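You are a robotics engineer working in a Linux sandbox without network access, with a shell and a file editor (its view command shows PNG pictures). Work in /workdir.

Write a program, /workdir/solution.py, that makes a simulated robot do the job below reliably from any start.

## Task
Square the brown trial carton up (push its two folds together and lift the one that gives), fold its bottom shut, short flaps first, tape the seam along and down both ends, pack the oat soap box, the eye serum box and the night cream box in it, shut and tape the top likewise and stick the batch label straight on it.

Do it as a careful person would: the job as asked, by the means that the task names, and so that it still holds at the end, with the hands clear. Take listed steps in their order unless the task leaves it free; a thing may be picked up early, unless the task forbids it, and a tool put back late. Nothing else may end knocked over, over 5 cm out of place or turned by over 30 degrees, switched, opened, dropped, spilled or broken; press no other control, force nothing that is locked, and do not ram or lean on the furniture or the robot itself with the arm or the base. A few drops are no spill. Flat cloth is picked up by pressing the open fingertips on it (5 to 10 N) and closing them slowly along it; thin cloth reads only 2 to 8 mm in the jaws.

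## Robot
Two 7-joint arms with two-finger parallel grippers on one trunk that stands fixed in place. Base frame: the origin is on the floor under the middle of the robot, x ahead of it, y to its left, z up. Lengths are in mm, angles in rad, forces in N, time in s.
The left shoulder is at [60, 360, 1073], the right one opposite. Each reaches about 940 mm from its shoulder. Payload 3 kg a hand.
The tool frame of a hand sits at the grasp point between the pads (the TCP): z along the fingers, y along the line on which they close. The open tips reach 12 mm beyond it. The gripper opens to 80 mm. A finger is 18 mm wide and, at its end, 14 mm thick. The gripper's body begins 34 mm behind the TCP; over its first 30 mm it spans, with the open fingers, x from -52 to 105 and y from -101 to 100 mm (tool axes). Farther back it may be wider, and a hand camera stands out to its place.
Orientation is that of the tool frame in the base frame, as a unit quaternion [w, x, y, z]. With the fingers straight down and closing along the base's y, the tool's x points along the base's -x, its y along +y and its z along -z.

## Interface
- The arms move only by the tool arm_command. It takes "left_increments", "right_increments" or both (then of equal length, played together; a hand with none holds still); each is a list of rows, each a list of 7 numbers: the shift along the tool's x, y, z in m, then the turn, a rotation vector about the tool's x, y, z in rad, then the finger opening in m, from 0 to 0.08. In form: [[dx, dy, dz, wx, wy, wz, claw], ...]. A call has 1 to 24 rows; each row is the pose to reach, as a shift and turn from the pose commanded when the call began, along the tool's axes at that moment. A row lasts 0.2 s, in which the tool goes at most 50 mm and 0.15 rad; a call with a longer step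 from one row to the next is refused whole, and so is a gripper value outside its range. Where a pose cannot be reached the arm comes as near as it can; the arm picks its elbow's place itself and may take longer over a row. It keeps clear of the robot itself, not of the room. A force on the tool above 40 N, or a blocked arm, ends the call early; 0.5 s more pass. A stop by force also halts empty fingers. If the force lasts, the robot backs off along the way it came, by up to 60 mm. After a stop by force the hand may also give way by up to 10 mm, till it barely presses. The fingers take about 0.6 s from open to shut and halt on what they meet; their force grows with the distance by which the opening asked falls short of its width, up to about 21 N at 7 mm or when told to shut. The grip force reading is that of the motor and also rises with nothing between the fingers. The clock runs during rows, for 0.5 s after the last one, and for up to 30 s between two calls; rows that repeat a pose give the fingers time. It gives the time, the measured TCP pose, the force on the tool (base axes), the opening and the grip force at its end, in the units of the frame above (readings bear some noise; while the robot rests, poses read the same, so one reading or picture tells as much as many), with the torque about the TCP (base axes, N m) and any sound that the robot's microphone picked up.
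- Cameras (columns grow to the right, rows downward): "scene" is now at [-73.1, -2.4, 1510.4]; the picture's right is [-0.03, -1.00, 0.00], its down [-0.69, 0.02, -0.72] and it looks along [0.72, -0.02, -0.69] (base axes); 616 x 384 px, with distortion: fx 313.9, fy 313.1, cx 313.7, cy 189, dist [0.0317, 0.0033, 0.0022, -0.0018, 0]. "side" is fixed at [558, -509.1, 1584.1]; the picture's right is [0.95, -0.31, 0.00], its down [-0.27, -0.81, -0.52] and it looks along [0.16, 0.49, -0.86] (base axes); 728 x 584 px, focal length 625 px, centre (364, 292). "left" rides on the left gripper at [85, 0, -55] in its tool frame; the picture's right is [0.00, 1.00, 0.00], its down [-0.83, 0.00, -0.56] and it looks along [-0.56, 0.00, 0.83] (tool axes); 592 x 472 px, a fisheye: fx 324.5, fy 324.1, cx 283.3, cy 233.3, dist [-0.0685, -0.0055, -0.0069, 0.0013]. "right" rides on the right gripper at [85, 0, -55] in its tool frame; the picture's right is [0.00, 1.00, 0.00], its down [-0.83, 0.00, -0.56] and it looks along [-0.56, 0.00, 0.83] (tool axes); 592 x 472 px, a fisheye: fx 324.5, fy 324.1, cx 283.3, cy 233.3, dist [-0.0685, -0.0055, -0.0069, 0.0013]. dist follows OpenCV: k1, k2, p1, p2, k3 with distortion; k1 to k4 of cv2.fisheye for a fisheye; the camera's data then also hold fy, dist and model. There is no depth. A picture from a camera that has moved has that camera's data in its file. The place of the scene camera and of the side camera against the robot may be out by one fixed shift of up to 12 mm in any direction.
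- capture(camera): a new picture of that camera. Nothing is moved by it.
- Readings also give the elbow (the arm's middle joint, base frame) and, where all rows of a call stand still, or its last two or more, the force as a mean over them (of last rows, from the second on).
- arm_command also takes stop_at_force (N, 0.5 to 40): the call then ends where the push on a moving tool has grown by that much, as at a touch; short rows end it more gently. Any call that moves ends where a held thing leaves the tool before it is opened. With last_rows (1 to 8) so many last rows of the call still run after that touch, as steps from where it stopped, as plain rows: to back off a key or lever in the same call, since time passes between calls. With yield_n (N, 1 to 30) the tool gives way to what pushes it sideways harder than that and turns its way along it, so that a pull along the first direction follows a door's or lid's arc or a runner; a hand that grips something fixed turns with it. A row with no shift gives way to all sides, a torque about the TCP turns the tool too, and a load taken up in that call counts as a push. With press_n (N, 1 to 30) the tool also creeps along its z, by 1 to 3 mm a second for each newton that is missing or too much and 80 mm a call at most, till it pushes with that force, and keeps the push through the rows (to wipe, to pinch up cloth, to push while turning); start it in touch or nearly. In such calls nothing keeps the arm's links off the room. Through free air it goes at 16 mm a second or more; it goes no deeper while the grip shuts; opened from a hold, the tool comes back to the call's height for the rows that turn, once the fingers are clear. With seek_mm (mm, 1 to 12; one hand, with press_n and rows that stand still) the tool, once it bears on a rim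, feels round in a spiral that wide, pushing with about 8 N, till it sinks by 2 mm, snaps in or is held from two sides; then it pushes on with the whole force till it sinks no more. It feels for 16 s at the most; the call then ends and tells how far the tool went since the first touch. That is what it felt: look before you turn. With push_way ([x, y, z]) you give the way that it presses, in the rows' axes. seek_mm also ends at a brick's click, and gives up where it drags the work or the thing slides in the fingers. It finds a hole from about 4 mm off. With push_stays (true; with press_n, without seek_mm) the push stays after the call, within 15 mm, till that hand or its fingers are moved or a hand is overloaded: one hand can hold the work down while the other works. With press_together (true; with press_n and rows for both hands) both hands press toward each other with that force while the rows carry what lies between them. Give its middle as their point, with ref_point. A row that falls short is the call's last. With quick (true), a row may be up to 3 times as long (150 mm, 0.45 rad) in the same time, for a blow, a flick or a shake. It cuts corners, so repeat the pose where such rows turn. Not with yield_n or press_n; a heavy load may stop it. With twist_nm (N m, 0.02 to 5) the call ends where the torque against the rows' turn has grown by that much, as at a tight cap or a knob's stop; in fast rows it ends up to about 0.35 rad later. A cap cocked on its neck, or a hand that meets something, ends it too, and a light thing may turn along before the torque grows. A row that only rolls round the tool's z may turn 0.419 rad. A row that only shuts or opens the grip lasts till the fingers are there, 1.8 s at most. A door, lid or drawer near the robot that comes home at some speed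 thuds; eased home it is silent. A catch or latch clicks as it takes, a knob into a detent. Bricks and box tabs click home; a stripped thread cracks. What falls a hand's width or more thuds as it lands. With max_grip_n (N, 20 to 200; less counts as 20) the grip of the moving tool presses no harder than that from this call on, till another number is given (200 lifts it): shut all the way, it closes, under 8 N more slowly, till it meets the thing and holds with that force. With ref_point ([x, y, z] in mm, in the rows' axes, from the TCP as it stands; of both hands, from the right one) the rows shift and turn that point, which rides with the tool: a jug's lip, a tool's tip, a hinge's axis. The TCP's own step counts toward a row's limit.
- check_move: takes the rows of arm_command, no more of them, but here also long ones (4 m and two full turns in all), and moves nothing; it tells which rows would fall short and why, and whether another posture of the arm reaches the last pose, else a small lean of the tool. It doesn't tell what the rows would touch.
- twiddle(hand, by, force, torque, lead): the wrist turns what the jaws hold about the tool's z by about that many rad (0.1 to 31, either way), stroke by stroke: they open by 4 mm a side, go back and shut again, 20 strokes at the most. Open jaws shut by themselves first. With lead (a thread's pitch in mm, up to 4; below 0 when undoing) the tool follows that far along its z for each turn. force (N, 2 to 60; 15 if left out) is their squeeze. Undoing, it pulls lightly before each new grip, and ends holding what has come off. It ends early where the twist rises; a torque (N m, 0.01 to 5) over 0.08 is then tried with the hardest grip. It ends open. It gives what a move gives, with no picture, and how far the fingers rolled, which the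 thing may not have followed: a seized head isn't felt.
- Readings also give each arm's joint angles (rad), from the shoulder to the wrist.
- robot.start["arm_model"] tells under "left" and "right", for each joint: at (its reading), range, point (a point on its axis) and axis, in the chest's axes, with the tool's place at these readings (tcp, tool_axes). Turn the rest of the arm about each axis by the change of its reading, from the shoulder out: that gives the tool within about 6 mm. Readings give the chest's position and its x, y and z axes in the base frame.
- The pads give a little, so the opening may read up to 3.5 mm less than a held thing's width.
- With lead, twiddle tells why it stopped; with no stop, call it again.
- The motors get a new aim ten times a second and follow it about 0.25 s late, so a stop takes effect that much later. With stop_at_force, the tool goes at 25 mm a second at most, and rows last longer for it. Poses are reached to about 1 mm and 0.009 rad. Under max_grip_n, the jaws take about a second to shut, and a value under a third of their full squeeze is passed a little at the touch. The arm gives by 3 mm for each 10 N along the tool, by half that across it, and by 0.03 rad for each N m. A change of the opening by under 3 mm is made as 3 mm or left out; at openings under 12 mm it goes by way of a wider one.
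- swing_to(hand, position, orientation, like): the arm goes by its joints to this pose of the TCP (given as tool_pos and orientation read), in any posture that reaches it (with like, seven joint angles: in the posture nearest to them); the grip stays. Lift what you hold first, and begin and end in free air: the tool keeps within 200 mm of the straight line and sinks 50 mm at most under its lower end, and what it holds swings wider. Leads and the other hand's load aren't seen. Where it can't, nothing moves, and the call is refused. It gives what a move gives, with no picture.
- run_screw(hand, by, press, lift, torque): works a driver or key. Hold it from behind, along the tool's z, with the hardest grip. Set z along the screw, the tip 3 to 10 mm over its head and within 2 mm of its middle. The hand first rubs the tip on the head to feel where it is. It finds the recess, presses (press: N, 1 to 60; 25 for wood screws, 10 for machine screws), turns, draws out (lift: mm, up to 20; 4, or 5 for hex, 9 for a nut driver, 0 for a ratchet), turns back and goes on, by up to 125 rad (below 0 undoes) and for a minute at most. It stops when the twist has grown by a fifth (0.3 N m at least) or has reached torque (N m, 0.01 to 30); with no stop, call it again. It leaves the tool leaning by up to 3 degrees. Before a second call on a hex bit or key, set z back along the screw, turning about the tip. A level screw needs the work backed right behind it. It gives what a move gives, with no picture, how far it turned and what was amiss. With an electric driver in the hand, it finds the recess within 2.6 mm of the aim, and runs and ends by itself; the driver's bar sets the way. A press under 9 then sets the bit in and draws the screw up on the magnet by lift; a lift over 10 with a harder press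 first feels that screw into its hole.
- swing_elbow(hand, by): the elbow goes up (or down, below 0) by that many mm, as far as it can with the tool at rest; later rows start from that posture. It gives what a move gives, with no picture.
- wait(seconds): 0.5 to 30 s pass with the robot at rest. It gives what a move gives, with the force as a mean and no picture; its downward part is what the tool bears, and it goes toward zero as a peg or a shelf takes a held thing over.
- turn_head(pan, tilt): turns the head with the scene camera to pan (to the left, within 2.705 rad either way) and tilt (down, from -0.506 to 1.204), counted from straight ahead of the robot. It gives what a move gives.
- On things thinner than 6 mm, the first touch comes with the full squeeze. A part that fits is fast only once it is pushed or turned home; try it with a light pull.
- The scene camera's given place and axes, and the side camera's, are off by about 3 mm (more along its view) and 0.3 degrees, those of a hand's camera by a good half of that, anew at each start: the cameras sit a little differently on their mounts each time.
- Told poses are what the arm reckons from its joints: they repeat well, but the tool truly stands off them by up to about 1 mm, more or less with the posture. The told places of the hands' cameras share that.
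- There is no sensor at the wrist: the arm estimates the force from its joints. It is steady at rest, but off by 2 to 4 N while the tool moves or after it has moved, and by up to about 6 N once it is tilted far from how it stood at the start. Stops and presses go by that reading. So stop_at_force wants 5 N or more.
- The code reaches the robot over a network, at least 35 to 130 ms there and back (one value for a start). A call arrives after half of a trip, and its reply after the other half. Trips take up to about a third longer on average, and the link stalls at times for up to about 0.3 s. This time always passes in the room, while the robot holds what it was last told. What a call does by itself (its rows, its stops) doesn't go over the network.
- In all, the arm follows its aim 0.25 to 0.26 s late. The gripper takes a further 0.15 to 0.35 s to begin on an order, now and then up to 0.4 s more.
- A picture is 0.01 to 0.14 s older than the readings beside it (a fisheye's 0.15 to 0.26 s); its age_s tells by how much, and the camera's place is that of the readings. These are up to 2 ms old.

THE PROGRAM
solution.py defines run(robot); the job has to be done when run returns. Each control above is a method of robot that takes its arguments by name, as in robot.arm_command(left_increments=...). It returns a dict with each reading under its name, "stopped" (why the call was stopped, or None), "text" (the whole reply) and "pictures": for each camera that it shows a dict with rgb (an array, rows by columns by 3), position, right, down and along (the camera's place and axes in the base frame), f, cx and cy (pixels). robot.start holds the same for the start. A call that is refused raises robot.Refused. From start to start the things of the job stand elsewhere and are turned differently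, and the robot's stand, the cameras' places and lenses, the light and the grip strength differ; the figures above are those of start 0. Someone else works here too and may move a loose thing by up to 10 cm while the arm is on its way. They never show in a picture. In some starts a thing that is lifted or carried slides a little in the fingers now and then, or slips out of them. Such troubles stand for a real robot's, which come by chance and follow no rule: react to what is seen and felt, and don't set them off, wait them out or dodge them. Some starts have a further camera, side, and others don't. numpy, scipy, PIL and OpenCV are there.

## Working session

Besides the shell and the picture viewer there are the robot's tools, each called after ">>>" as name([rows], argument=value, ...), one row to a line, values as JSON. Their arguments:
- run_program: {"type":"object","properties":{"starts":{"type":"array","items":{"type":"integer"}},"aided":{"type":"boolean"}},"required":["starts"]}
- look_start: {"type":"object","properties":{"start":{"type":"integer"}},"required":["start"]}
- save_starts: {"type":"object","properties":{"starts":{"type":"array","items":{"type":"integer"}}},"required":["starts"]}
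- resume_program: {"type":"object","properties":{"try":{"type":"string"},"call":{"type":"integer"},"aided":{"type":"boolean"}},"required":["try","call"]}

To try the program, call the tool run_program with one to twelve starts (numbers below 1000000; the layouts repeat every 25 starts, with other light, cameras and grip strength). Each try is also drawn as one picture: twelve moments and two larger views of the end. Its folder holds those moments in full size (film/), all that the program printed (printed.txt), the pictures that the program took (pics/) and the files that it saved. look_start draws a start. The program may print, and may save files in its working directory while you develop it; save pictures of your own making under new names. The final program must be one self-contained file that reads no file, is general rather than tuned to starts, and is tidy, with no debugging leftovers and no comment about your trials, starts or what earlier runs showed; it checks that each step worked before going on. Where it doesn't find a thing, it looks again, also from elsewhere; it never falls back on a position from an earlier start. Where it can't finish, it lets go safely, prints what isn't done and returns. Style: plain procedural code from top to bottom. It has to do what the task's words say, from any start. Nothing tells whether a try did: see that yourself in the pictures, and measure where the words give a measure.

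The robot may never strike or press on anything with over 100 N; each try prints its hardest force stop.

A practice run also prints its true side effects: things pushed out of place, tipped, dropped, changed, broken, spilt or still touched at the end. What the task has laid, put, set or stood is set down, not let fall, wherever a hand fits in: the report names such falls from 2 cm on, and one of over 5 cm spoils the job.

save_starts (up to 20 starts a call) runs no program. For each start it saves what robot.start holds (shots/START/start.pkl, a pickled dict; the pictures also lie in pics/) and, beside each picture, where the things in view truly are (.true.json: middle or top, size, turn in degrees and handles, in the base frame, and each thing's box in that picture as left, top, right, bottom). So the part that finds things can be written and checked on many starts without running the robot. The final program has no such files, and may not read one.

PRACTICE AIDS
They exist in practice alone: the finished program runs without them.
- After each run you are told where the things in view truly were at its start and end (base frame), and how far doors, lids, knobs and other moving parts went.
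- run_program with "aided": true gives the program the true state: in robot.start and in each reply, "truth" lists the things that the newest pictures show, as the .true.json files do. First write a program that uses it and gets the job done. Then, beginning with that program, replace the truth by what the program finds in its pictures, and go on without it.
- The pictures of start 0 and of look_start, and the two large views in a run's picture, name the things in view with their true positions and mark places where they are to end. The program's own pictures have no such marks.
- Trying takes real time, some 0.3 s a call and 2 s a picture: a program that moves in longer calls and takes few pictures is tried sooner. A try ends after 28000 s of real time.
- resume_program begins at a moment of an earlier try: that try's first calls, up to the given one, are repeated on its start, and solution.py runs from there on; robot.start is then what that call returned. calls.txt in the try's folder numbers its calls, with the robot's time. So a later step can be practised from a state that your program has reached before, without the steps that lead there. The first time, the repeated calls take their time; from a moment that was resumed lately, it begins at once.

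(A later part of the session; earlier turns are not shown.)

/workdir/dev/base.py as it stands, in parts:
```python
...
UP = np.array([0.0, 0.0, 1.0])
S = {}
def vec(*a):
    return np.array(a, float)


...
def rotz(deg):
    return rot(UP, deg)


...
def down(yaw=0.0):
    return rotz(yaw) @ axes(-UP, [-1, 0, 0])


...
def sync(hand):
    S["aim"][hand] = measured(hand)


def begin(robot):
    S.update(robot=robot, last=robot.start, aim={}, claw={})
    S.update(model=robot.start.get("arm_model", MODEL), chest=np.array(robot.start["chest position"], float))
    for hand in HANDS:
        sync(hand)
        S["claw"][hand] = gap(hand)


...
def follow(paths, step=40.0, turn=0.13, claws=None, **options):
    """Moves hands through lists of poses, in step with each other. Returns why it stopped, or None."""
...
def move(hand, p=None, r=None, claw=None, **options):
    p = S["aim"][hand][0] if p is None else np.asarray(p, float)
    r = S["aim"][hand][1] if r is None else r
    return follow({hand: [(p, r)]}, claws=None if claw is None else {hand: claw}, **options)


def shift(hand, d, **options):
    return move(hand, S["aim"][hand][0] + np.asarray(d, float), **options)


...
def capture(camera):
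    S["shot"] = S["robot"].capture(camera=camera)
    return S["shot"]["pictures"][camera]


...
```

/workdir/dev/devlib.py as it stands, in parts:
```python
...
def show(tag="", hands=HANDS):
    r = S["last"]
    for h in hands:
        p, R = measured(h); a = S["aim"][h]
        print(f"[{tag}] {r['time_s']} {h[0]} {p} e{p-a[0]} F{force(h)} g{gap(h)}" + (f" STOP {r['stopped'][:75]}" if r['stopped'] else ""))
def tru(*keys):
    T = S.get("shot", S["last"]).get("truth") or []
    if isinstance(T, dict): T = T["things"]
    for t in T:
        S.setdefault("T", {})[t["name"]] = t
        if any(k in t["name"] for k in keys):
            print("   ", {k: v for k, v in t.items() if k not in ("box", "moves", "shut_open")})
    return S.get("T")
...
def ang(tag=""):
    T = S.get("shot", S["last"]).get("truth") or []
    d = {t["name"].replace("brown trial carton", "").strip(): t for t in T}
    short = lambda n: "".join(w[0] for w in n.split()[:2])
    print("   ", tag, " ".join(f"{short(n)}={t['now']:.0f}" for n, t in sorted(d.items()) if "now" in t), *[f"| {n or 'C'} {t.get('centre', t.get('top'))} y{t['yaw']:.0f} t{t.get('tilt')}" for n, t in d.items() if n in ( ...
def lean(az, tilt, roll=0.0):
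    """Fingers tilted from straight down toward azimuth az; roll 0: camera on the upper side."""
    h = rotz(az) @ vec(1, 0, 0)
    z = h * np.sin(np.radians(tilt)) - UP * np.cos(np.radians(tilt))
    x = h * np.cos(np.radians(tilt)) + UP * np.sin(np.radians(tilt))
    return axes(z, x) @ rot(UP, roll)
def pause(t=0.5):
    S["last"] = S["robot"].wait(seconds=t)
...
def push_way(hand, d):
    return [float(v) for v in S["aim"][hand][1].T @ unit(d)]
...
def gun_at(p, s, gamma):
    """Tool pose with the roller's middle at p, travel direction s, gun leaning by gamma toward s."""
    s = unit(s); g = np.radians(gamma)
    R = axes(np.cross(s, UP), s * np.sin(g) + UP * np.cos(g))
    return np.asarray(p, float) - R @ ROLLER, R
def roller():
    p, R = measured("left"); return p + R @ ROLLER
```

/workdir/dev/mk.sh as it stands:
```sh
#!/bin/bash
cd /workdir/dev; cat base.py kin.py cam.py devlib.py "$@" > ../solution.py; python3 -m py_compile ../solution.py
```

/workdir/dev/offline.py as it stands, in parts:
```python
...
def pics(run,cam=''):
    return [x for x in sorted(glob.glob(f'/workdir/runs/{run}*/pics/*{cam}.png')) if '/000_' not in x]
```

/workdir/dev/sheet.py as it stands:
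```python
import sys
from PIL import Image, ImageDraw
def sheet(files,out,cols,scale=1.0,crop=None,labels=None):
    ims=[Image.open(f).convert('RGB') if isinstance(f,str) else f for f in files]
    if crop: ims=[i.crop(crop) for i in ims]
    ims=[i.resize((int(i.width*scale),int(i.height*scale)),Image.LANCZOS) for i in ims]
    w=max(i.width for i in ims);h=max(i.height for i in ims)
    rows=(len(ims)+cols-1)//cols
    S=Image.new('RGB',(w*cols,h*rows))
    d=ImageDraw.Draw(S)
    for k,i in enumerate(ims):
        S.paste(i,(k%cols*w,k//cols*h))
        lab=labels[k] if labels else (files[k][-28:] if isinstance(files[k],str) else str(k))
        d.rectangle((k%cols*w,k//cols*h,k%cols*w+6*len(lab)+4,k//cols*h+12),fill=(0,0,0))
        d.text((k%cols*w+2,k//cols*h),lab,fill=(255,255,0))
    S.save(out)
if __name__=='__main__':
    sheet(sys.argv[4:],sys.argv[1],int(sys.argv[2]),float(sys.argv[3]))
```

View /workdir/pics/a.png

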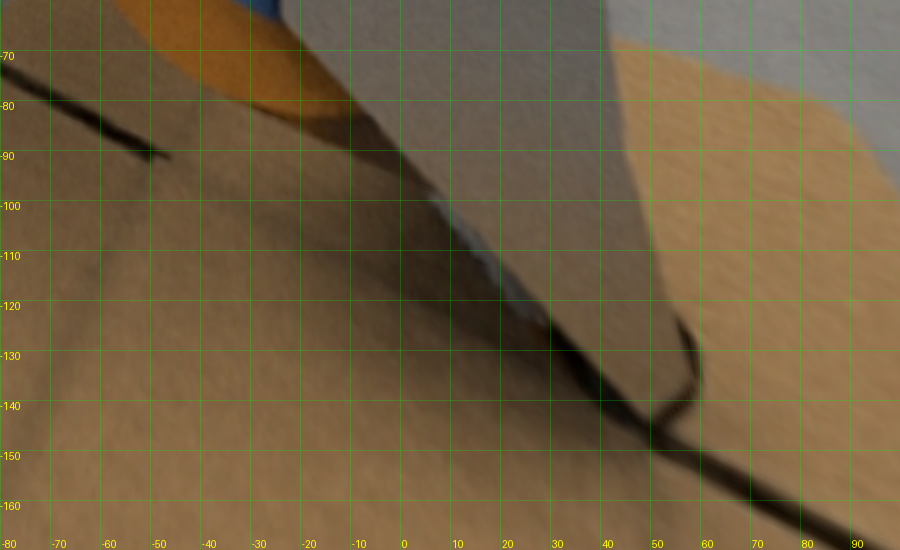

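```bash
cd /workdir/dev; tail -6 ../runs/018_start0/calls.txt; cat > e3.py <<'EOF'
def run(robot):
    begin(robot)
    S["claw"].update(left=0, right=80)
    s = rotz(20) @ vec(1, 0, 0); n = np.cross(s, UP)
    shift("left", [0, 0, 20])
    P = vec(660, 110, 760)
    for g, f in ((30, 10), (30, 20), (45, 12), (-20, 12)):
        move("left", *gun_at(P + [0, 0, 15], s, g), step=20, turn=0.08)
        move("left", *gun_at(P - [0, 0, 25], s, g), stop_at_force=5); show("touch", ["left"]); print(roller())
        for k in range(2):
            a = S["aim"]["left"]
            follow({"left": [a] * 10 if k == 0 else [(a[0] + s * 50, a[1])]}, step=4, press_n=f, push_way=push_way("left", -UP)); sync("left"); show("lay", ["left"]); print(roller(), S["last"]["left_moment"])
        capture("right"); tru("tape")
        shift("left", [0, 0, 20]); show("lift", ["left"]); capture("right")
EOF
./mk.sh e3.py
```

```text
44 59.5 s capture
45 59.6 s capture
46 61.0 s arm_command
47 63.8 s arm_command
48 63.8 s capture
49 65.3 s arm_command
```

>>> resume_program(try="018_start0", call=48, aided=true)

```text
start 0: the program ran to its end; ended at 104 s after 29 calls; force stops 1, the hardest at 49 N; side effects: tc gun is still touched; picture: runs/019_start0/film.png
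truly, at the start (base frame, mm): brown trial carton middle [735.0, 105.0, 732.0], turned -90.0 degrees; oat soap box middle [609.0, -346.0, 745.0], turned 164.0 degrees; brown trial carton inside top [690.0, 105.0, 808.0], turned -90.0 degrees; eye serum box middle [826.0, -206.0, 747.0], turned -142.0 degrees; night cream box middle [751.0, -374.0, 750.0], turned -60.0 degrees; batch label middle [675.0, 315.0, 805.0], turned -90.0 degrees; label feeder middle [701.0, 315.0, 767.0], turned -90.0 degrees; brown trial carton left bottom flap middle [650.0, 140.0, 738.0], turned to 0.0 degrees (shut 90.0, open 0.0); brown trial carton left wall middle [735.0, 140.0, 738.0], turned to 2.0 degrees (shut 90.0, open 0.0); brown trial carton front bottom flap middle [646.0, 105.0, 732.0], turned to 0.0 degrees (shut 90.0, open 0.0); blue tape gun middle [764.0, 469.0, 759.0], turned 10.0 degrees; brown trial carton left top flap middle [820.0, 140.0, 738.0], turned to 0.0 degrees (shut 90.0, open 0.0); brown trial carton right bottom flap middle [650.0, -80.0, 734.0], turned to -0.0 degrees (shut 90.0, open 0.0); brown trial carton back bottom flap middle [646.0, -45.0, 741.0], turned to 0.0 degrees (shut 90.0, open 0.0); brown trial carton front top flap middle [824.0, 105.0, 732.0], turned to 0.0 degrees (shut 90.0, open 0.0); brown trial carton right wall middle [735.0, -80.0, 734.0], turned to 2.0 degrees (shut 90.0, open 0.0)
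truly, at the end (base frame, mm): oat soap box middle [609.0, -346.0, 745.0], turned 164.0 degrees; brown trial carton inside top [691.0, 105.0, 808.0], turned -90.0 degrees; eye serum box middle [826.0, -206.0, 747.0], turned -142.0 degrees; night cream box middle [751.0, -374.0, 750.0], turned -60.0 degrees; batch label middle [675.0, 315.0, 805.0], turned -90.0 degrees; blue tape gun middle [728.0, 136.0, 917.0], turned 179.0 degrees; brown trial carton back wall middle [736.0, -44.0, 741.0], turned to 178.0 degrees (shut 90.0, open 0.0); brown trial carton right wall middle [736.0, -80.0, 734.0], turned to 2.0 degrees (shut 90.0, open 0.0); brown trial carton right top flap middle [821.0, -79.0, 734.0], turned to 0.0 degrees (shut 90.0, open 0.0); brown trial carton back top flap middle [824.0, -44.0, 741.0], turned to 0.0 degrees (shut 90.0, open 0.0); brown trial carton back bottom flap middle [647.0, -45.0, 741.0], turned to 0.4 degrees (shut 90.0, open 0.0); brown trial carton left wall middle [735.0, 141.0, 738.0], turned to 2.0 degrees (shut 90.0, open 0.0); brown trial carton front top flap middle [824.0, 106.0, 732.0], turned to 0.0 degrees (shut 90.0, open 0.0); brown trial carton left top flap middle [820.0, 141.0, 738.0], turned to 0.0 degrees (shut 90.0, open 0.0); brown trial carton front bottom flap middle [646.0, 105.0, 732.0], turned to 0.0 degrees (shut 90.0, open 0.0); brown trial carton left bottom flap middle [650.0, 140.0, 738.0], turned to 0.3 degrees (shut 90.0, open 0.0)
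truly, parts that move: brown trial carton left bottom flap turns from 90 (shut) to 0 (open) degrees: 0 at the start, 0 to 0.5 on the way, 0.3 at the end; brown trial carton left wall turns from 90 (shut) to 0 (open) degrees: 2 at the start, 2 to 2 on the way, 2 at the end; brown trial carton front bottom flap turns from 90 (shut) to 0 (open) degrees: 0 at the start, 0 to 0 on the way, 0 at the end; brown trial carton left top flap turns from 90 (shut) to 0 (open) degrees: 0 at the start, 0 to 0 on the way, 0 at the end; brown trial carton right bottom flap turns from 90 (shut) to 0 (open) degrees: -0 at the start, -0 to -0 on the way, -0 at the end; brown trial carton back bottom flap turns from 90 (shut) to 0 (open) degrees: 0 at the start, 0 to 0.5 on the way, 0.4 at the end; brown trial carton front top flap turns from 90 (shut) to 0 (open) degrees: 0 at the start, 0 to 0 on the way, 0 at the end; brown trial carton right wall turns from 90 (shut) to 0 (open) degrees: 2 at the start, 2 to 2 on the way, 2 at the end
t hand): the force on the tool changed by as much as w
[660.5 110.4 756.6]
[lay] 71.1 l [728.3 116.7 935. ] e[0. 0. 0.] F[2.6 0.9 6. ] g21.9
[659.2 109.5 756. ] [-0.14, 0.33, -0.2]
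[lay] 74.3 l [775.3 133.8 932. ] e[0. 0. 0.] F[-0.3  3.2  5.8] g22.2
[704.7 125.7 753.7] [-0.48, 0.56, -0.14]
    {'name': 'blue tape gun', 'centre': [732.0, 132.0, 899.0], 'size': [307.0, 125.0, 58.0], 'yaw': -155.0, 'tilt': 92, 'foot_top_z': [735.0, 1063.0], 'handles': [[791.0, 159.0, 969.0]]}
[lift] 75.3 l [774.6 134.8 947.8] e[-0.7  1.  -4.2] F[ 1.1  3.7 -3.7] g22.0
[touch] 78.1 l [727.  117.8 936.1] e[0. 0. 0.] F[ 0.4  3.6 -2.7] g22.0 STOP stopped in row 1 (left hand): the force on the tool changed by as much as w
[661.3 110.7 755.9]
[lay] 80.7 l [728.8 117.3 930.3] e[0. 0. 0.] F[ 2.1  3.  15.2] g22.6
[659.5 106.9 751.6] [-0.59, 0.88, -0.06]
[lay] 83.9 l [775.1 134.6 917.6] e[0. 0. 0.] F[-0.1  1.8 13.2] g25.3
[702.8 125.8 740. ] [-0.34, 1.36, -0.12]
    {'name': 'blue tape gun', 'centre': [726.0, 137.0, 892.0], 'size': [307.0, 125.0, 58.0], 'yaw': -168.0, 'tilt': 85, 'foot_top_z': [734.0, 1050.0], 'handles': [[799.0, 155.0, 950.0]]}
[lift] 84.7 l [773.8 134.6 932. ] e[-1.3  0.  -5.6] F[0.2 0.5 3.1] g22.2
[touch] 87.5 l [768.6 132.4 913.7] e[0. 0. 0.] F[ 0.5  3.4 -0.5] g22.0 STOP stopped in row 1 (left hand): the force on the tool changed by as much as w
[664.  111.5 754. ]
[lay] 90.0 l [769.1 132.3 907.3] e[0. 0. 0.] F[1.4 3.2 8.2] g22.6
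[663.2 111.7 748.5] [0.01, 0.68, -0.1]
[lay] 93.2 l [815.4 150.1 895.7] e[0. 0. 0.] F[-1.4  1.6  6.9] g24.1
[706.7 128.4 738.9] [-0.64, 1.1, 0.01]
    {'name': 'blue tape gun', 'centre': [763.0, 152.0, 880.0], 'size': [307.0, 125.0, 58.0], 'yaw': -167.0, 'tilt': 86, 'foot_top_z': [735.0, 1025.0], 'handles': [[845.0, 172.0, 924.0]]}
[lift] 94.1 l [815.2 150.1 912.6] e[-0.2  0.  -3.1] F[1.9 2.4 0.8] g22.0
[touch] 97.4 l [715.3 111.  942.5] e[0. 0. 0.] F[1.1 2.3 3.2] g22.0 STOP stopped in row 1 (left hand): the force on the tool changed by as much as w
[687.6 122.1 752.8]
[lay] 100.0 l [716.  110.3 942.3] e[0. 0. 0.] F[1.8 2.6 8.9] g22.0
[688.  122.3 752.7] [0.15, 0.29, -0.26]
[lay] 103.2 l [762.4 127.1 941.4] e[0. 0. 0.] F[-1.8  2.5 10.2] g22.0
[733.9 138.4 751.9] [0.13, 0.31, -0.02]
    {'name': 'blue tape gun', 'centre': [727.0, 136.0, 902.0], 'size': [307.0, 125.0, 58.0], 'yaw': 177.0, 'tilt': 83, 'foot_top_z': [735.0, 1069.0], 'handles': [[772.0, 140.0, 986.0]]}
[lift] 104.2 l [762.2 128.3 957. ] e[-0.2  1.2 -4.4] F[ 0.4  2.5 -4.6] g22.0
```

```bash
cd /workdir/dev; python -c "
exec(open('offline.py').read())
f=pics('019','right')
print(f)
sheet(f[-8:],'/workdir/pics/a.png',4,1.1,crop=(100,0,420,340))
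"
```

```text
['/workdir/runs/019_start0/pics/061_right.png', '/workdir/runs/019_start0/pics/069_right.png', '/workdir/runs/019_start0/pics/071_right.png', '/workdir/runs/019_start0/pics/078_right.png', '/workdir/runs/019_start0/pics/080_right.png', '/workdir/runs/019_start0/pics/086_right.png', '/workdir/runs/019_start0/pics/088_right.png', '/workdir/runs/019_start0/pics/095_right.png', '/workdir/runs/019_start0/pics/097_right.png']
```

View /workdir/pics/a.png

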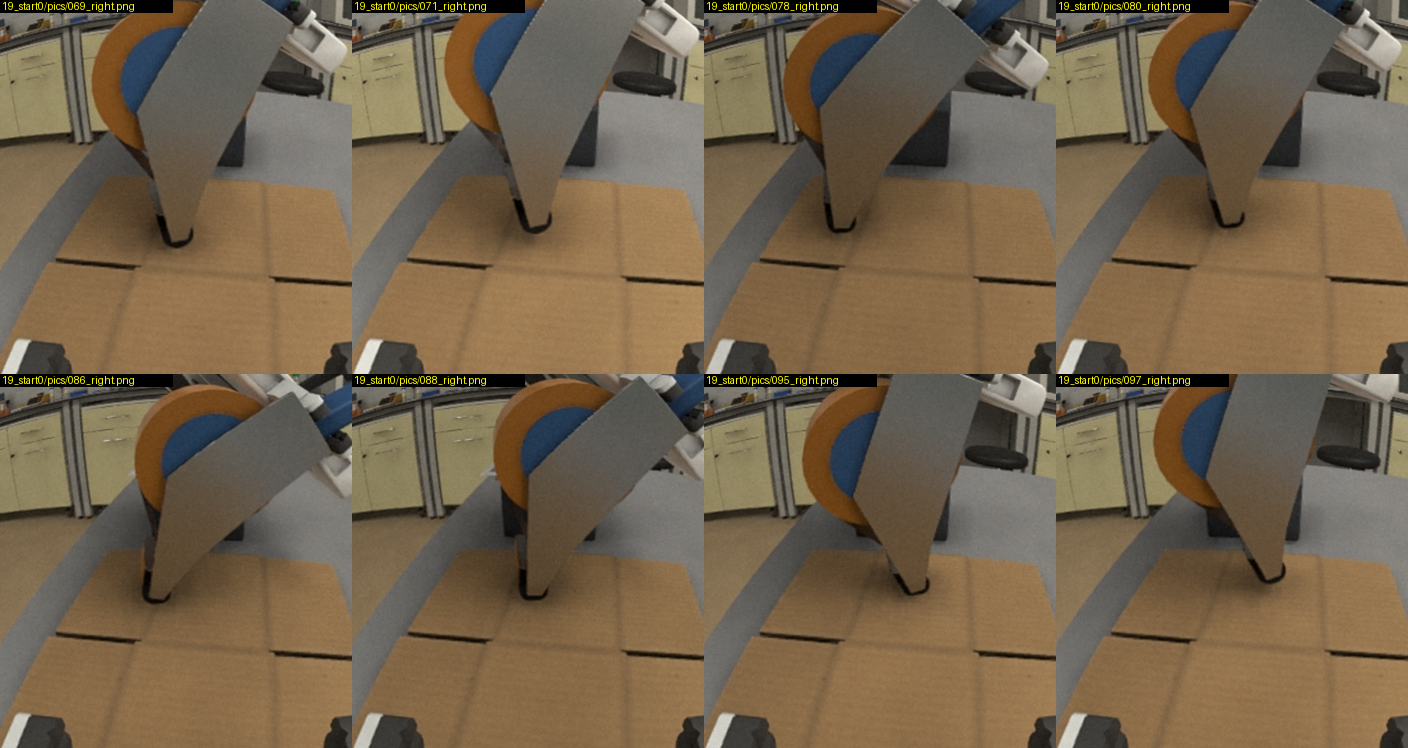

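```bash
cd /workdir/dev
cat e2.py; echo ------; cat e1.py; echo -----; tail -12 ../runs/014_start2/printed.txt; tail -5 ../runs/014_start2/calls.txt; tail -12 ../runs/015_start2/printed.txt;  tail -25 ../runs/015_start2/calls.txt | tr '\n' ';'
```

```text
def run(robot):
    begin(robot)
    S["claw"].update(left=0, right=0)
    for k in range(3):
        p = S["aim"]["right"][0] + [0, 5, 14]
        move("right", p, step=3, press_n=12, push_way=push_way("right", [0,1,0])); sync("right"); show(f"up"); capture("side"); ang()
    sync("left")
    shift("right", [0, -60, 0], step=5); capture("side"); ang("released"); pause(3); show(); capture("side"); ang("3s")
    shift("right", [0, -30, 60]); shift("left", [0, 30, 0]); shift("left", [0, 0, 150]); pause(5); capture("side"); ang(); capture("scene")
------
def run(robot):
    begin(robot)
    tmove_box("night cream box", (700, -500))
    tmove_box("eye serum box", (790, -450), 90)
    move("left", [735, 100, 900], down(0), claw=80)
    descend("left", 754)
    shift("left", [-50, -140, 0], step=10, press_n=8); sync("left"); show("drag", ["left"])
    shift("left", [0, 0, 120]); capture("side"); ang()
    c, yaw = carton()
    x, y = c[:2]
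    RL = lean(-90, 15, 180)
    RR = lean(90, 15, 0)
    move("left", [x, y + 130, 900], down(0), claw=0)
    move("left", [x, y + 130, 900], RL)
    descend("left", 744); show("table", ["left"])
    shift("left", [0, 0, 1.5]); shift("left", [0, -8, 0], step=5); show("stop", ["left"])
    move("right", [x-50, y - 260 - 25, 900], down(0), claw=0)
    move("right", [x, y - 260 - 25, 900], RR)
    descend("right", 744); show("table", ["right"])
    shift("right", [0, 0, 1.5])
    shift("right", [0, 45, 0], stop_at_force=6); show("touch"); capture("side"); ang()
    p0 = S["aim"]["right"][0]
    for a in (5, 10, 20, 30):
        p = S["aim"]["right"][0].copy(); p[2] = p0[2] + 150 * np.sin(np.radians(a))
        move("right", p, step=2, press_n=6, push_way=push_way("right", [0,1,0])); sync("right"); show(f"a{a}"); capture("side"); ang()
-----
[up] 78.0 l [689.  112.2 742.7] e[ 3.7 17.7 -0.3] F[-0.4 26.3  3.8] g0.0
[up] 78.0 r [ 686.5 -273.4  758.7] e[0. 0. 0.] F[  1.4 -29.1   1. ] g0.0
     bb=0 bt=0 bw=173 fb=0 ft=0 lb=0 lt=0 lw=7 rb=-0 | inside [656.0, -6.0, 808.0] y-90 tNone
[up] 79.8 l [689.  112.3 742.7] e[ 3.7 17.8 -0.3] F[-0.2 26.4  3.6] g0.0
[up] 79.8 r [ 686.2 -271.6  771.6] e[0. 0. 0.] F[  0.2 -28.5   1.7] g0.0
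     bb=0 bt=0 bw=168 fb=0 ft=0 lb=0 lt=0 lw=12 rb=-0 | inside [656.0, -7.0, 808.0] y-90 tNone
[up] 81.7 l [688.9 112.5 742.6] e[ 3.6 18.  -0.4] F[-0.4 26.9  3.6] g0.0
[up] 81.7 r [ 686.3 -268.5  784.4] e[0. 0. 0.] F[ -0.3 -27.2   3.8] g0.0
     bb=0 bt=0 bw=163 fb=0 ft=0 lb=0 lt=0 lw=17 rb=-0 | inside [656.0, -7.0, 808.0] y-90 tNone
[up] 83.6 l [688.8 112.2 742.6] e[ 3.5 17.7 -0.4] F[-0.7 26.6  3.7] g0.0
[up] 83.6 r [ 686.6 -264.1  797.8] e[0. 0. 0.] F[ -0.2 -28.8   7.8] g0.0
     bb=0 bt=0 bw=157 fb=0 ft=0 lb=0 lt=0 lw=23 rb=-0 | inside [656.0, -7.0, 809.0] y-90 tNone
53 79.9 s capture
54 81.7 s arm_command
55 81.8 s capture
56 83.6 s arm_command
57 83.6 s capture
     bb=0 bw=152 fb=0 ft=0 lb=0 lt=0 lw=28 rb=-0 rt=-0 rw=28 | C [700.0, -15.0, 732.0] y-90 t0 | inside [655.0, -15.0, 809.0] y-90 tNone
[up] 86.8 l [687.2 102.9 742.7] e[-1.5 -9.2  0.3] F[-0.3 11.7  1.5] g0.0
[up] 86.8 r [ 685.8 -260.8  824.5] e[0. 0. 0.] F[-1.7 -9.7  4.4] g0.0
     bb=0 bw=145 fb=0 ft=0 lb=0 lt=0 lw=35 rb=-0 rt=-0 rw=35 | C [699.0, -17.0, 732.0] y-90 t0 | inside [655.0, -18.0, 809.0] y-90 tNone
[up] 88.5 l [687.  101.1 742.8] e[ -1.7 -11.    0.4] F[-0.4  8.1  1.5] g0.0
[up] 88.5 r [ 685.9 -252.7  837.8] e[0. 0. 0.] F[ 0.4 -6.8  2.2] g0.0
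     bb=0 bw=139 fb=0 ft=0 lb=0 lt=0 lw=41 rb=-0 rt=-0 rw=41 | C [699.0, -19.0, 732.0] y-89 t0 | inside [655.0, -20.0, 809.0] y-89 tNone
    released bb=0 bw=171 fb=0 ft=0 lb=0 lt=0 lw=9 rb=-0 rt=-0 rw=9 | C [698.0, -23.0, 732.0] y-90 t0 | inside [654.0, -24.0, 809.0] y-90 tNone
[] 95.2 l [686.3  97.4 743. ] e[-0.7 -3.7  0.2] F[0.2 1.7 0.9] g0.0
[] 95.2 r [ 685.4 -309.6  836.4] e[-0.5  3.1 -1.4] F[-0.5  0.8  0. ] g0.0
    3s bb=0 bw=171 fb=0 ft=0 lb=0 lt=0 lw=9 rb=-0 rt=-0 rw=9 | C [698.0, -23.0, 732.0] y-90 t0 | inside [654.0, -24.0, 809.0] y-90 tNone
     bb=0 bw=171 fb=0 lb=0 lt=0 lw=9 rb=-0 rt=-0 rw=9 | C [698.0, -23.0, 732.0] y-90 t0 | inside [654.0, -24.0, 809.0] y-90 tNone
48 76.1 s arm_command;49 76.2 s capture;50 78.0 s arm_command;51 78.0 s capture;52 79.8 s arm_command;53 79.9 s capture;54 81.7 s arm_command;55 81.8 s capture;56 83.6 s arm_command;57 85.1 s arm_command;58 85.2 s capture;59 86.8 s arm_command;60 86.9 s capture;61 88.5 s arm_command;62 88.6 s capture;63 91.5 s arm_command;64 91.6 s capture;65 95.2 s wait;66 95.3 s capture;67 96.3 s arm_command;68 97.2 s arm_command;69 98.6 s arm_command;70 104.1 s wait;71 104.2 s capture;72 104.3 s capture;
```

```bash
cd /workdir/dev; cat > e2.py <<'EOF'
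def run(robot):
    begin(robot)
    S["claw"].update(left=0, right=0)
    yL = 92; x = 686
    def poses(th):
        t = min(48, max(0, (th - 41) * 1.1)); a = np.radians(th)
        R = lean(-90, t, 180)
        h = 18 * np.sin(np.radians(t)) + 1.5
        tip = vec(x, yL - 2 - (h / np.tan(a) if t else 0), 730 + h)
        L = (tip - R @ vec(-9, 0, 12), R)
        Rr = (vec(x, yL - 223 - 150 * np.cos(a) - 9 + 3, 732 + 150 * np.sin(a) + 8 - 15 * min(1, (th - 41) / 49)), lean(90, 0, 0))
        return L, Rr
    for a, b in ((41, 60), (60, 80), (80, 97)):
        P = [poses(t) for t in np.linspace(a, b, 8)]
        follow({"left": [p[0] for p in P], "right": [p[1] for p in P]}, step=10); show(b); capture("side"); ang()
    capture("scene")
    shift("right", [0, -90, 0], step=10); capture("side"); ang("released"); show()
EOF
./mk.sh e2.py
```

```text
(no output)
```

>>> resume_program(try="015_start2", call=62, aided=true)

```text
start 2: the program ran to its end; ended at 98 s after 9 calls; force stops 0; side effects: tc carton right is still touched; tc carton left is still touched; picture: runs/020_start2/film.png
truly, at the start (base frame, mm): brown trial carton middle [735.0, 105.0, 732.0], turned -90.0 degrees; oat soap box middle [617.0, -418.0, 745.0], turned -3.0 degrees; brown trial carton inside top [690.0, 105.0, 808.0], turned -90.0 degrees; eye serum box middle [833.0, -316.0, 747.0], turned 118.0 degrees; night cream box middle [730.0, -294.0, 750.0], turned 59.0 degrees; batch label middle [675.0, 315.0, 805.0], turned -90.0 degrees; brown trial carton left bottom flap middle [650.0, 140.0, 738.0], turned to 0.0 degrees (shut 90.0, open 0.0); brown trial carton front bottom flap middle [646.0, 105.0, 732.0], turned to 0.0 degrees (shut 90.0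, open 0.0); label feeder middle [701.0, 315.0, 767.0], turned -90.0 degrees; brown trial carton left wall middle [735.0, 140.0, 738.0], turned to 2.0 degrees (shut 90.0, open 0.0); brown trial carton back bottom flap middle [646.0, -45.0, 741.0], turned to 0.0 degrees (shut 90.0, open 0.0); brown trial carton right bottom flap middle [650.0, -80.0, 734.0], turned to -0.0 degrees (shut 90.0, open 0.0); brown trial carton back wall middle [735.0, -45.0, 741.0], turned to 178.0 degrees (shut 90.0, open 0.0); brown trial carton left top flap middle [820.0, 140.0, 738.0], turned to 0.0 degrees (shut 90.0, open 0.0); brown trial carton front top flap middle [824.0, 105.0, 732.0], turned to 0.0 degrees (shut 90.0, open 0.0)
truly, at the end (base frame, mm): brown trial carton middle [704.0, -24.0, 744.0], turned -90.0 degrees; oat soap box middle [617.0, -418.0, 745.0], turned -3.0 degrees; eye serum box middle [790.0, -450.0, 747.0], turned -90.0 degrees; night cream box middle [700.0, -500.0, 750.0], turned 90.0 degrees; batch label middle [675.0, 315.0, 805.0], turned -90.0 degrees; brown trial carton left wall middle [705.0, 56.0, 828.0], turned to 72.4 degrees (shut 90.0, open 0.0); brown trial carton right wall middle [704.0, -166.0, 802.0], turned to 72.4 degrees (shut 90.0, open 0.0); brown trial carton right bottom flap middle [619.0, -166.0, 803.0], turned to -0.0 degrees (shut 90.0, open 0.0); brown trial carton left bottom flap middle [620.0, 56.0, 828.0], turned to 0.0 degrees (shut 90.0, open 0.0); brown trial carton back wall middle [705.0, -85.0, 885.0], turned to 107.6 degrees (shut 90.0, open 0.0); brown trial carton left top flap middle [790.0, 56.0, 827.0], turned to 0.0 degrees (shut 90.0, open 0.0); brown trial carton back bottom flap middle [616.0, -85.0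, 886.0], turned to 0.0 degrees (shut 90.0, open 0.0); brown trial carton front bottom flap middle [615.0, -24.0, 745.0], turned to 0.0 degrees (shut 90.0, open 0.0); brown trial carton back top flap middle [794.0, -86.0, 884.0], turned to 0.0 degrees (shut 90.0, open 0.0); brown trial carton front top flap middle [793.0, -25.0, 744.0], turned to 0.4 degrees (shut 90.0, open 0.0); label feeder middle [701.0, 315.0, 767.0], turned -90.0 degrees
truly, parts that move: brown trial carton left bottom flap turns from 90 (shut) to 0 (open) degrees: 0 at the start, 0 to 0 on the way, 0 at the end; brown trial carton front bottom flap turns from 90 (shut) to 0 (open) degrees: 0 at the start, 0 to 0 on the way, 0 at the end; brown trial carton left wall turns from 90 (shut) to 0 (open) degrees: 2 at the start, 2 to 116.9 on the way, 72.4 at the end; brown trial carton back bottom flap turns from 90 (shut) to 0 (open) degrees: 0 at the start, 0 to 0 on the way, 0 at the end; brown trial carton right bottom flap turns from 90 (shut) to 0 (open) degrees: -0 at the start, -0 to -0 on the way, -0 at the end; brown trial carton back wall turns from 90 (shut) to 0 (open) degrees: 178 at the start, 63.2 to 178 on the way, 107.6 at the end; brown trial carton left top flap turns from 90 (shut) to 0 (open) degrees: 0 at the start, 0 to 0 on the way, 0 at the end; brown trial carton front top flap turns from 90 (shut) to 0 (open) degrees: 0 at the start, 0 to 0.4 on the way, 0.4 at the end
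[60] 90.8 l [685.7  94.6 746.4] e[-0.3 -3.5  0.5] F[-1.1  0.7 -1.7] g0.0
[60] 90.8 r [ 685.2 -209.4  863.2] e[-0.8  2.6 -0.9] F[-0.5 -3.6  1.1] g0.0
     bb=0 bt=0 bw=111 fb=0 ft=0 lb=0 lt=0 lw=69 rb=-0 | C [698.0, -28.0, 736.0] y-89 t2 | inside [654.0, -31.0, 813.0] y-89 tNone
[80] 93.0 l [686.7  98.7 754.6] e[ 0.7 -3.6  8.2] F[-3.7 -1.5 13.8] g0.0
[80] 93.0 r [ 684.7 -159.9  875. ] e[-1.3  3.1 -0.8] F[ 1.7 -2.2  1.8] g0.0
     bb=0 bt=0 bw=90 fb=0 ft=0 lb=0 lt=0 lw=90 rb=-0 | C [699.0, -26.0, 742.0] y-90 t5 | inside [655.0, -33.0, 819.0] y-90 tNone
[97] 95.3 l [688.  100.5 761. ] e[ 2.  -6.3 14.8] F[-5.3 -6.8 27.4] g0.0
[97] 95.3 r [ 684.1 -117.2  873.7] e[-1.9  1.5 -0.2] F[ 0.9 -4.5 -0.6] g0.0
     bb=0 bt=0 bw=63 fb=0 ft=0 lb=0 lt=0 lw=117 rb=-0 rt=-0 | C [705.0, -38.0, 748.0] y-90 t9 | inside [661.0, -50.0, 824.0] y-90 tNone
    released bb=0 bt=0 bw=108 fb=0 ft=0 lb=0 lt=0 lw=72 rb=-0 rw=72 | C [704.0, -24.0, 744.0] y-90 t6
[] 97.8 l [688.  100.4 760.5] e[ 2.  -6.4 14.3] F[-5.1 -6.1 25.9] g0.0
[] 97.8 r [ 684.4 -206.2  873.2] e[-1.6  2.5 -0.7] F[ 0.  -1.9 -1.7] g0.0
```

```bash
cd /workdir/dev; tail -3 ../runs/020_start2/calls.txt; cat > e2.py <<'EOF'
def run(robot):
    begin(robot)
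    S["claw"].update(left=0, right=0)
    shift("right", [0, -70, 0], step=10); capture("side"); ang("released"); show()
    shift("left", [0, 40, 10], step=10);  capture("side"); ang("released"); show()
    pause(10); capture("side"); ang("10s")
    follow({"left": [(vec(640, 200, 900), down(0))], "right": [(vec(640, -330, 900), down(0))]}); capture("scene"); capture("side"); ang()
EOF
./mk.sh e2.py
```

```text
69 95.4 s capture
70 97.8 s arm_command
71 97.9 s capture
```

>>> resume_program(try="020_start2", call=71, aided=true)

```text
start 2: the program ran to its end; ended at 117 s after 9 calls; force stops 0; side effects: none; picture: runs/021_start2/film.png
truly, at the start (base frame, mm): brown trial carton middle [735.0, 105.0, 732.0], turned -90.0 degrees; oat soap box middle [617.0, -418.0, 745.0], turned -3.0 degrees; brown trial carton inside top [690.0, 105.0, 808.0], turned -90.0 degrees; eye serum box middle [833.0, -316.0, 747.0], turned 118.0 degrees; night cream box middle [730.0, -294.0, 750.0], turned 59.0 degrees; batch label middle [675.0, 315.0, 805.0], turned -90.0 degrees; brown trial carton left bottom flap middle [650.0, 140.0, 738.0], turned to 0.0 degrees (shut 90.0, open 0.0); brown trial carton front bottom flap middle [646.0, 105.0, 732.0], turned to 0.0 degrees (shut 90.0, open 0.0); label feeder middle [701.0, 315.0, 767.0], turned -90.0 degrees; brown trial carton left wall middle [735.0, 140.0, 738.0], turned to 2.0 degrees (shut 90.0, open 0.0); brown trial carton back bottom flap middle [646.0, -45.0, 741.0], turned to 0.0 degrees (shut 90.0, open 0.0); brown trial carton right bottom flap middle [650.0, -80.0, 734.0], turned to -0.0 degrees (shut 90.0, open 0.0); brown trial carton back wall middle [735.0, -45.0, 741.0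], turned to 178.0 degrees (shut 90.0, open 0.0); brown trial carton left top flap middle [820.0, 140.0, 738.0], turned to 0.0 degrees (shut 90.0, open 0.0); brown trial carton front top flap middle [824.0, 105.0, 732.0], turned to 0.0 degrees (shut 90.0, open 0.0)
truly, at the end (base frame, mm): brown trial carton middle [703.0, -23.0, 732.0], turned -90.0 degrees; oat soap box middle [617.0, -418.0, 745.0], turned -3.0 degrees; brown trial carton inside top [658.0, -23.0, 809.0], turned -90.0 degrees; eye serum box middle [790.0, -450.0, 747.0], turned -90.0 degrees; night cream box middle [700.0, -500.0, 750.0], turned 90.0 degrees; batch label middle [667.0, 340.0, 805.0], turned -102.0 degrees; label feeder middle [693.0, 335.0, 767.0], turned -102.0 degrees; brown trial carton right bottom flap middle [618.0, -184.0, 789.0], turned to -0.0 degrees (shut 90.0, open 0.0); brown trial carton right wall middle [703.0, -184.0, 789.0], turned to 49.3 degrees (shut 90.0, open 0.0); brown trial carton left bottom flap middle [618.0, 39.0, 792.0], turned to 0.0 degrees (shut 90.0, open 0.0); brown trial carton left wall middle [703.0, 39.0, 792.0], turned to 49.3 degrees (shut 90.0, open 0.0); brown trial carton back bottom flap middle [614.0, -121.0, 849.0], turned to 0.0 degrees (shut 90.0, open 0.0); brown trial carton back wall middle [703.0, -121.0, 849.0], turned to 130.7 degrees (shut 90.0, open 0.0); brown trial carton right top flap middle [788.0, -183.0, 789.0], turned to -0.0 degrees (shut 90.0, open 0.0); brown trial carton left top flap middle [788.0, 39.0, 792.0], turned to 0.0 degrees (shut 90.0, open 0.0); brown trial carton back top flap middle [792.0, -121.0, 849.0], turned to 0.0 degrees (shut 90.0, open 0.0)
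truly, parts that move: brown trial carton left bottom flap turns from 90 (shut) to 0 (open) degrees: 0 at the start, 0 to 0 on the way, 0 at the end; brown trial carton front bottom flap turns from 90 (shut) to 0 (open) degrees: 0 at the start, 0 to 0 on the way, -0 at the end; brown trial carton left wall turns from 90 (shut) to 0 (open) degrees: 2 at the start, 2 to 116.9 on the way, 49.3 at the end; brown trial carton back bottom flap turns from 90 (shut) to 0 (open) degrees: 0 at the start, 0 to 0 on the way, 0 at the end; brown trial carton right bottom flap turns from 90 (shut) to 0 (open) degrees: -0 at the start, -0 to -0 on the way, -0 at the end; brown trial carton back wall turns from 90 (shut) to 0 (open) degrees: 178 at the start, 63.2 to 178 on the way, 130.7 at the end; brown trial carton left top flap turns from 90 (shut) to 0 (open) degrees: 0 at the start, 0 to 0 on the way, 0 at the end; brown trial carton front top flap turns from 90 (shut) to 0 (open) degrees: 0 at the start, 0 to 0.4 on the way, 0.3 at the end
    released bb=0 bt=0 bw=129 fb=0 ft=0 lb=0 lt=0 lw=51 rb=-0 | C [704.0, -25.0, 744.0] y-90 t6 | inside [659.0, -33.0, 820.0] y-90 tNone
[] 100.6 l [687.9 100.2 760.3] e[0.  0.  0.1] F[-5.4 -6.3 26.5] g0.0
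[] 100.6 r [ 685.  -275.4  872.8] e[ 0.4  1.1 -0.6] F[-1.6 -2.5 -1.1] g0.0
    released bb=0 bt=0 bw=131 fb=-0 ft=0 lb=0 lt=0 lw=49 rb=-0 | C [703.0, -23.0, 732.0] y-90 t0 | inside [658.0, -23.0, 809.0] y-90 tNone
[] 102.3 l [685.8 129.8 763.5] e[ -2.1 -10.4  -6.7] F[  0.5 -26.6  18.6] g0.0
[] 102.3 r [ 685.2 -275.8  872.6] e[ 0.6  0.7 -0.8] F[-1.5 -1.6 -1.2] g0.0
    10s bb=0 bt=0 bw=131 fb=-0 ft=0 lb=0 lt=0 lw=49 rb=-0 | C [703.0, -23.0, 732.0] y-90 t0 | inside [658.0, -23.0, 809.0] y-90 tNone
     bb=0 bt=0 bw=131 fb=-0 lb=0 lt=0 lw=49 rb=-0 rw=49 | C [703.0, -23.0, 732.0] y-90 t0 | inside [658.0, -23.0, 809.0] y-90 tNone
```

```bash
cd /workdir/dev
tail -3 ../runs/021_start2/calls.txt; cat > e2.py <<'EOF'
def run(robot):
    begin(robot)
    S["claw"].update(left=0, right=0)
    yL = 89; x = 690
    def pose(th):
        a = np.radians(th)
        return (vec(x, yL - 223 - 150 * np.cos(a) - 9, 732 + 150 * np.sin(a) - 6), lean(90, 0, 0))
    move("left", [520, 100, 900], lean(0, 50, 180)); move("left", [530, -30, 775]); move("left", [582, -30, 765], step=15)
    move("left", [582, -30, 735], stop_at_force=6); shift("left", [0, 0, -3]); show("hold", ["left"])
    move("right", pose(40)[0] + [0, -20, 60], lean(90, 0, 0)); move("right", pose(49)[0] + [0, -30, 0])
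    at = 45
    for th, wait in ((90, 0), (90, 20), (117, 0), (117, 20), (140, 0), (140, 20)):
        follow({"right": [pose(t) for t in np.linspace(at, th, 12)]}, step=15); pause(0.5); show(th, ["right"]); capture("side"); ang()
        if wait: pause(wait); show(th, ["right"])
        follow({"right": [pose(t) for t in np.linspace(th, at, 12)]}, step=15); capture("side"); ang("released")
    show()
EOF
./mk.sh e2.py
```

```text
78 116.5 s arm_command
79 116.6 s capture
80 116.6 s capture
```

>>> resume_program(try="021_start2", call=80, aided=true)

```text
start 2: the program ran to its end; ended at 255 s after 40 calls; force stops 0; side effects: tc carton front bottom is still touched; picture: runs/022_start2/film.png
truly, at the start (base frame, mm): brown trial carton middle [735.0, 105.0, 732.0], turned -90.0 degrees; oat soap box middle [617.0, -418.0, 745.0], turned -3.0 degrees; brown trial carton inside top [690.0, 105.0, 808.0], turned -90.0 degrees; eye serum box middle [833.0, -316.0, 747.0], turned 118.0 degrees; night cream box middle [730.0, -294.0, 750.0], turned 59.0 degrees; batch label middle [675.0, 315.0, 805.0], turned -90.0 degrees; brown trial carton left bottom flap middle [650.0, 140.0, 738.0], turned to 0.0 degrees (shut 90.0, open 0.0); brown trial carton front bottom flap middle [646.0, 105.0, 732.0], turned to 0.0 degrees (shut 90.0, open 0.0); label feeder middle [701.0, 315.0, 767.0], turned -90.0 degrees; brown trial carton left wall middle [735.0, 140.0, 738.0], turned to 2.0 degrees (shut 90.0, open 0.0); brown trial carton back bottom flap middle [646.0, -45.0, 741.0], turned to 0.0 degrees (shut 90.0, open 0.0); brown trial carton right bottom flap middle [650.0, -80.0, 734.0], turned to -0.0 degrees (shut 90.0, open 0.0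); brown trial carton back wall middle [735.0, -45.0, 741.0], turned to 178.0 degrees (shut 90.0, open 0.0); brown trial carton left top flap middle [820.0, 140.0, 738.0], turned to 0.0 degrees (shut 90.0, open 0.0); brown trial carton front top flap middle [824.0, 105.0, 732.0], turned to 0.0 degrees (shut 90.0, open 0.0)
truly, at the end (base frame, mm): brown trial carton middle [710.0, 6.0, 732.0], turned -84.0 degrees; oat soap box middle [617.0, -418.0, 745.0], turned -3.0 degrees; eye serum box middle [790.0, -450.0, 747.0], turned -90.0 degrees; night cream box middle [700.0, -500.0, 750.0], turned 90.0 degrees; batch label middle [667.0, 340.0, 805.0], turned -102.0 degrees; brown trial carton front bottom flap middle [622.0, -3.0, 732.0], turned to -0.0 degrees (shut 90.0, open 0.0); brown trial carton right bottom flap middle [636.0, -111.0, 808.0], turned to -0.0 degrees (shut 90.0, open 0.0); brown trial carton back bottom flap middle [621.0, 4.0, 885.0], turned to 0.0 degrees (shut 90.0, open 0.0); brown trial carton right wall middle [721.0, -102.0, 809.0], turned to 92.7 degrees (shut 90.0, open 0.0); brown trial carton left bottom flap middle [614.0, 112.0, 809.0], turned to 0.0 degrees (shut 90.0, open 0.0); brown trial carton back wall middle [709.0, 13.0, 885.0], turned to 87.3 degrees (shut 90.0, open 0.0); brown trial carton right top flap middle [805.0, -94.0, 808.0], turned to -0.0 degrees (shut 90.0, open 0.0); brown trial carton left wall middle [699.0, 120.0, 809.0], turned to 92.7 degrees (shut 90.0, open 0.0); brown trial carton front top flap middle [798.0, 14.0, 732.0], turned to 0.3 degrees (shut 90.0, open 0.0); brown trial carton back top flap middle [798.0, 21.0, 885.0], turned to 0.0 degrees (shut 90.0, open 0.0); brown trial carton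 left top flap middle [783.0, 129.0, 809.0], turned to 0.0 degrees (shut 90.0, open 0.0)
truly, parts that move: brown trial carton left bottom flap turns from 90 (shut) to 0 (open) degrees: 0 at the start, 0 to 0 on the way, 0 at the end; brown trial carton front bottom flap turns from 90 (shut) to 0 (open) degrees: 0 at the start, 0 to 0 on the way, -0 at the end; brown trial carton left wall turns from 90 (shut) to 0 (open) degrees: 2 at the start, 2 to 135 on the way, 92.7 at the end; brown trial carton back bottom flap turns from 90 (shut) to 0 (open) degrees: 0 at the start, 0 to 0 on the way, 0 at the end; brown trial carton right bottom flap turns from 90 (shut) to 0 (open) degrees: -0 at the start, -0 to -0 on the way, -0 at the end; brown trial carton back wall turns from 90 (shut) to 0 (open) degrees: 178 at the start, 45 to 178 on the way, 87.3 at the end; brown trial carton left top flap turns from 90 (shut) to 0 (open) degrees: 0 at the start, 0 to 0 on the way, 0 at the end; brown trial carton front top flap turns from 90 (shut) to 0 (open) degrees: 0 at the start, 0 to 0.4 on the way, 0.3 at the end
2  876.8] e[ 0.3 -1.2  0.8] F[ 0.4 -1.6  0.5] g0.0
     bb=0 bt=0 bw=89 fb=-0 ft=0 lb=0 lw=91 rb=-0 rt=-0 rw=91 | C [703.0, -23.0, 732.0] y-90 t0 | inside [658.0, -23.0, 808.0] y-90 tNone
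    released bb=0 bt=0 bw=126 fb=-0 ft=0 lb=0 lw=54 rb=-0 rt=-0 rw=54 | C [703.0, -23.0, 732.0] y-90 t0 | inside [658.0, -23.0, 808.0] y-90 tNone
[90] 143.0 r [ 690.  -143.8  877.5] e[ 0.  -0.8  1.5] F[-0.7 -0.6 -0.9] g0.0
     bb=0 bt=0 bw=89 fb=-0 ft=0 lb=0 lw=91 rb=-0 rt=-0 rw=91 | C [703.0, -23.0, 732.0] y-90 t0 | inside [658.0, -23.0, 808.0] y-90 tNone
[90] 163.7 r [ 690.  -143.8  877.4] e[ 0.  -0.8  1.4] F[-0.8 -0.6 -0.9] g0.0
    released bb=0 bt=0 bw=126 fb=-0 ft=0 lb=0 lw=54 rb=-0 rt=-0 rw=54 | C [703.0, -23.0, 732.0] y-90 t0 | inside [658.0, -23.0, 808.0] y-90 tNone
[117] 173.0 r [690.  -76.2 860.9] e[ 0.  -1.3  1.2] F[-1.8 -1.   1.5] g0.0
     bb=0 bt=0 bw=59 fb=-0 ft=0 lb=0 lw=121 rb=-0 rt=-0 rw=121 | C [703.0, -23.0, 732.0] y-90 t0 | inside [658.0, -23.0, 808.0] y-90 tNone
    released bb=0 bt=0 bw=116 fb=-0 ft=0 lb=0 lw=64 rb=-0 rt=-0 rw=64 | C [703.0, -23.0, 732.0] y-90 t0 | inside [658.0, -23.0, 808.0] y-90 tNone
[117] 185.3 r [689.6 -75.6 860.6] e[-0.4 -0.7  0.9] F[-0.5 -3.9  0. ] g0.0
     bb=0 bt=0 bw=58 fb=-0 ft=0 lb=0 lw=122 rb=-0 rt=-0 rw=122 | C [703.0, -23.0, 732.0] y-90 t0 | inside [658.0, -23.0, 808.0] y-90 tNone
[117] 206.0 r [689.6 -75.6 860.6] e[-0.4 -0.7  0.9] F[-0.5 -3.7 -0.1] g0.0
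    released bb=0 bt=0 bw=107 fb=-0 ft=0 lb=0 lw=73 rb=-0 rt=-0 rw=73 | C [703.0, -23.0, 732.0] y-90 t0 | inside [658.0, -23.0, 808.0] y-90 tNone
[140] 217.5 r [695.1 -32.1 841.9] e[ 5.1 -4.  19.5] F[ -2.2 -15.8  30.6] g0.0
     bb=0 bt=0 bw=45 fb=-0 ft=0 lb=0 lw=135 rb=-0 rt=-0 rw=135 | C [707.0, -4.0, 732.0] y-86 t0 | inside [663.0, -7.0, 808.0] y-86 tNone
    released bb=0 bw=93 fb=-0 ft=0 lb=0 lt=0 lw=87 rb=-0 rt=-0 rw=87 | C [707.0, -4.0, 732.0] y-86 t0 | inside [663.0, -7.0, 808.0] y-86 tNone
[140] 229.1 r [693.1 -31.5 834.8] e[ 3.1 -3.4 12.4] F[ -3.7 -10.7  19.8] g0.0
     bb=0 bt=0 bw=45 fb=-0 ft=0 lb=0 lw=135 rb=-0 rt=-0 rw=135 | C [710.0, 5.0, 732.0] y-85 t0 | inside [665.0, 0.0, 808.0] y-85 tNone
[140] 249.7 r [693.3 -30.6 834.9] e[ 3.3 -2.5 12.5] F[-2.1 -8.7 19. ] g0.0
    released bb=0 bt=0 bw=87 fb=-0 ft=0 lb=0 lw=93 rb=-0 rt=-0 rw=93 | C [710.0, 6.0, 732.0] y-84 t0 | inside [666.0, 1.0, 809.0] y-84 tNone
[] 254.9 l [581.9 -29.1 748.2] e[-0.1  0.8  2.4] F[-1.6  2.   6.3] g0.0
[] 254.9 r [ 689.9 -249.6  833.1] e[-0.1 -0.5  1. ] F[-0.1 -1.5  0.5] g0.0
```

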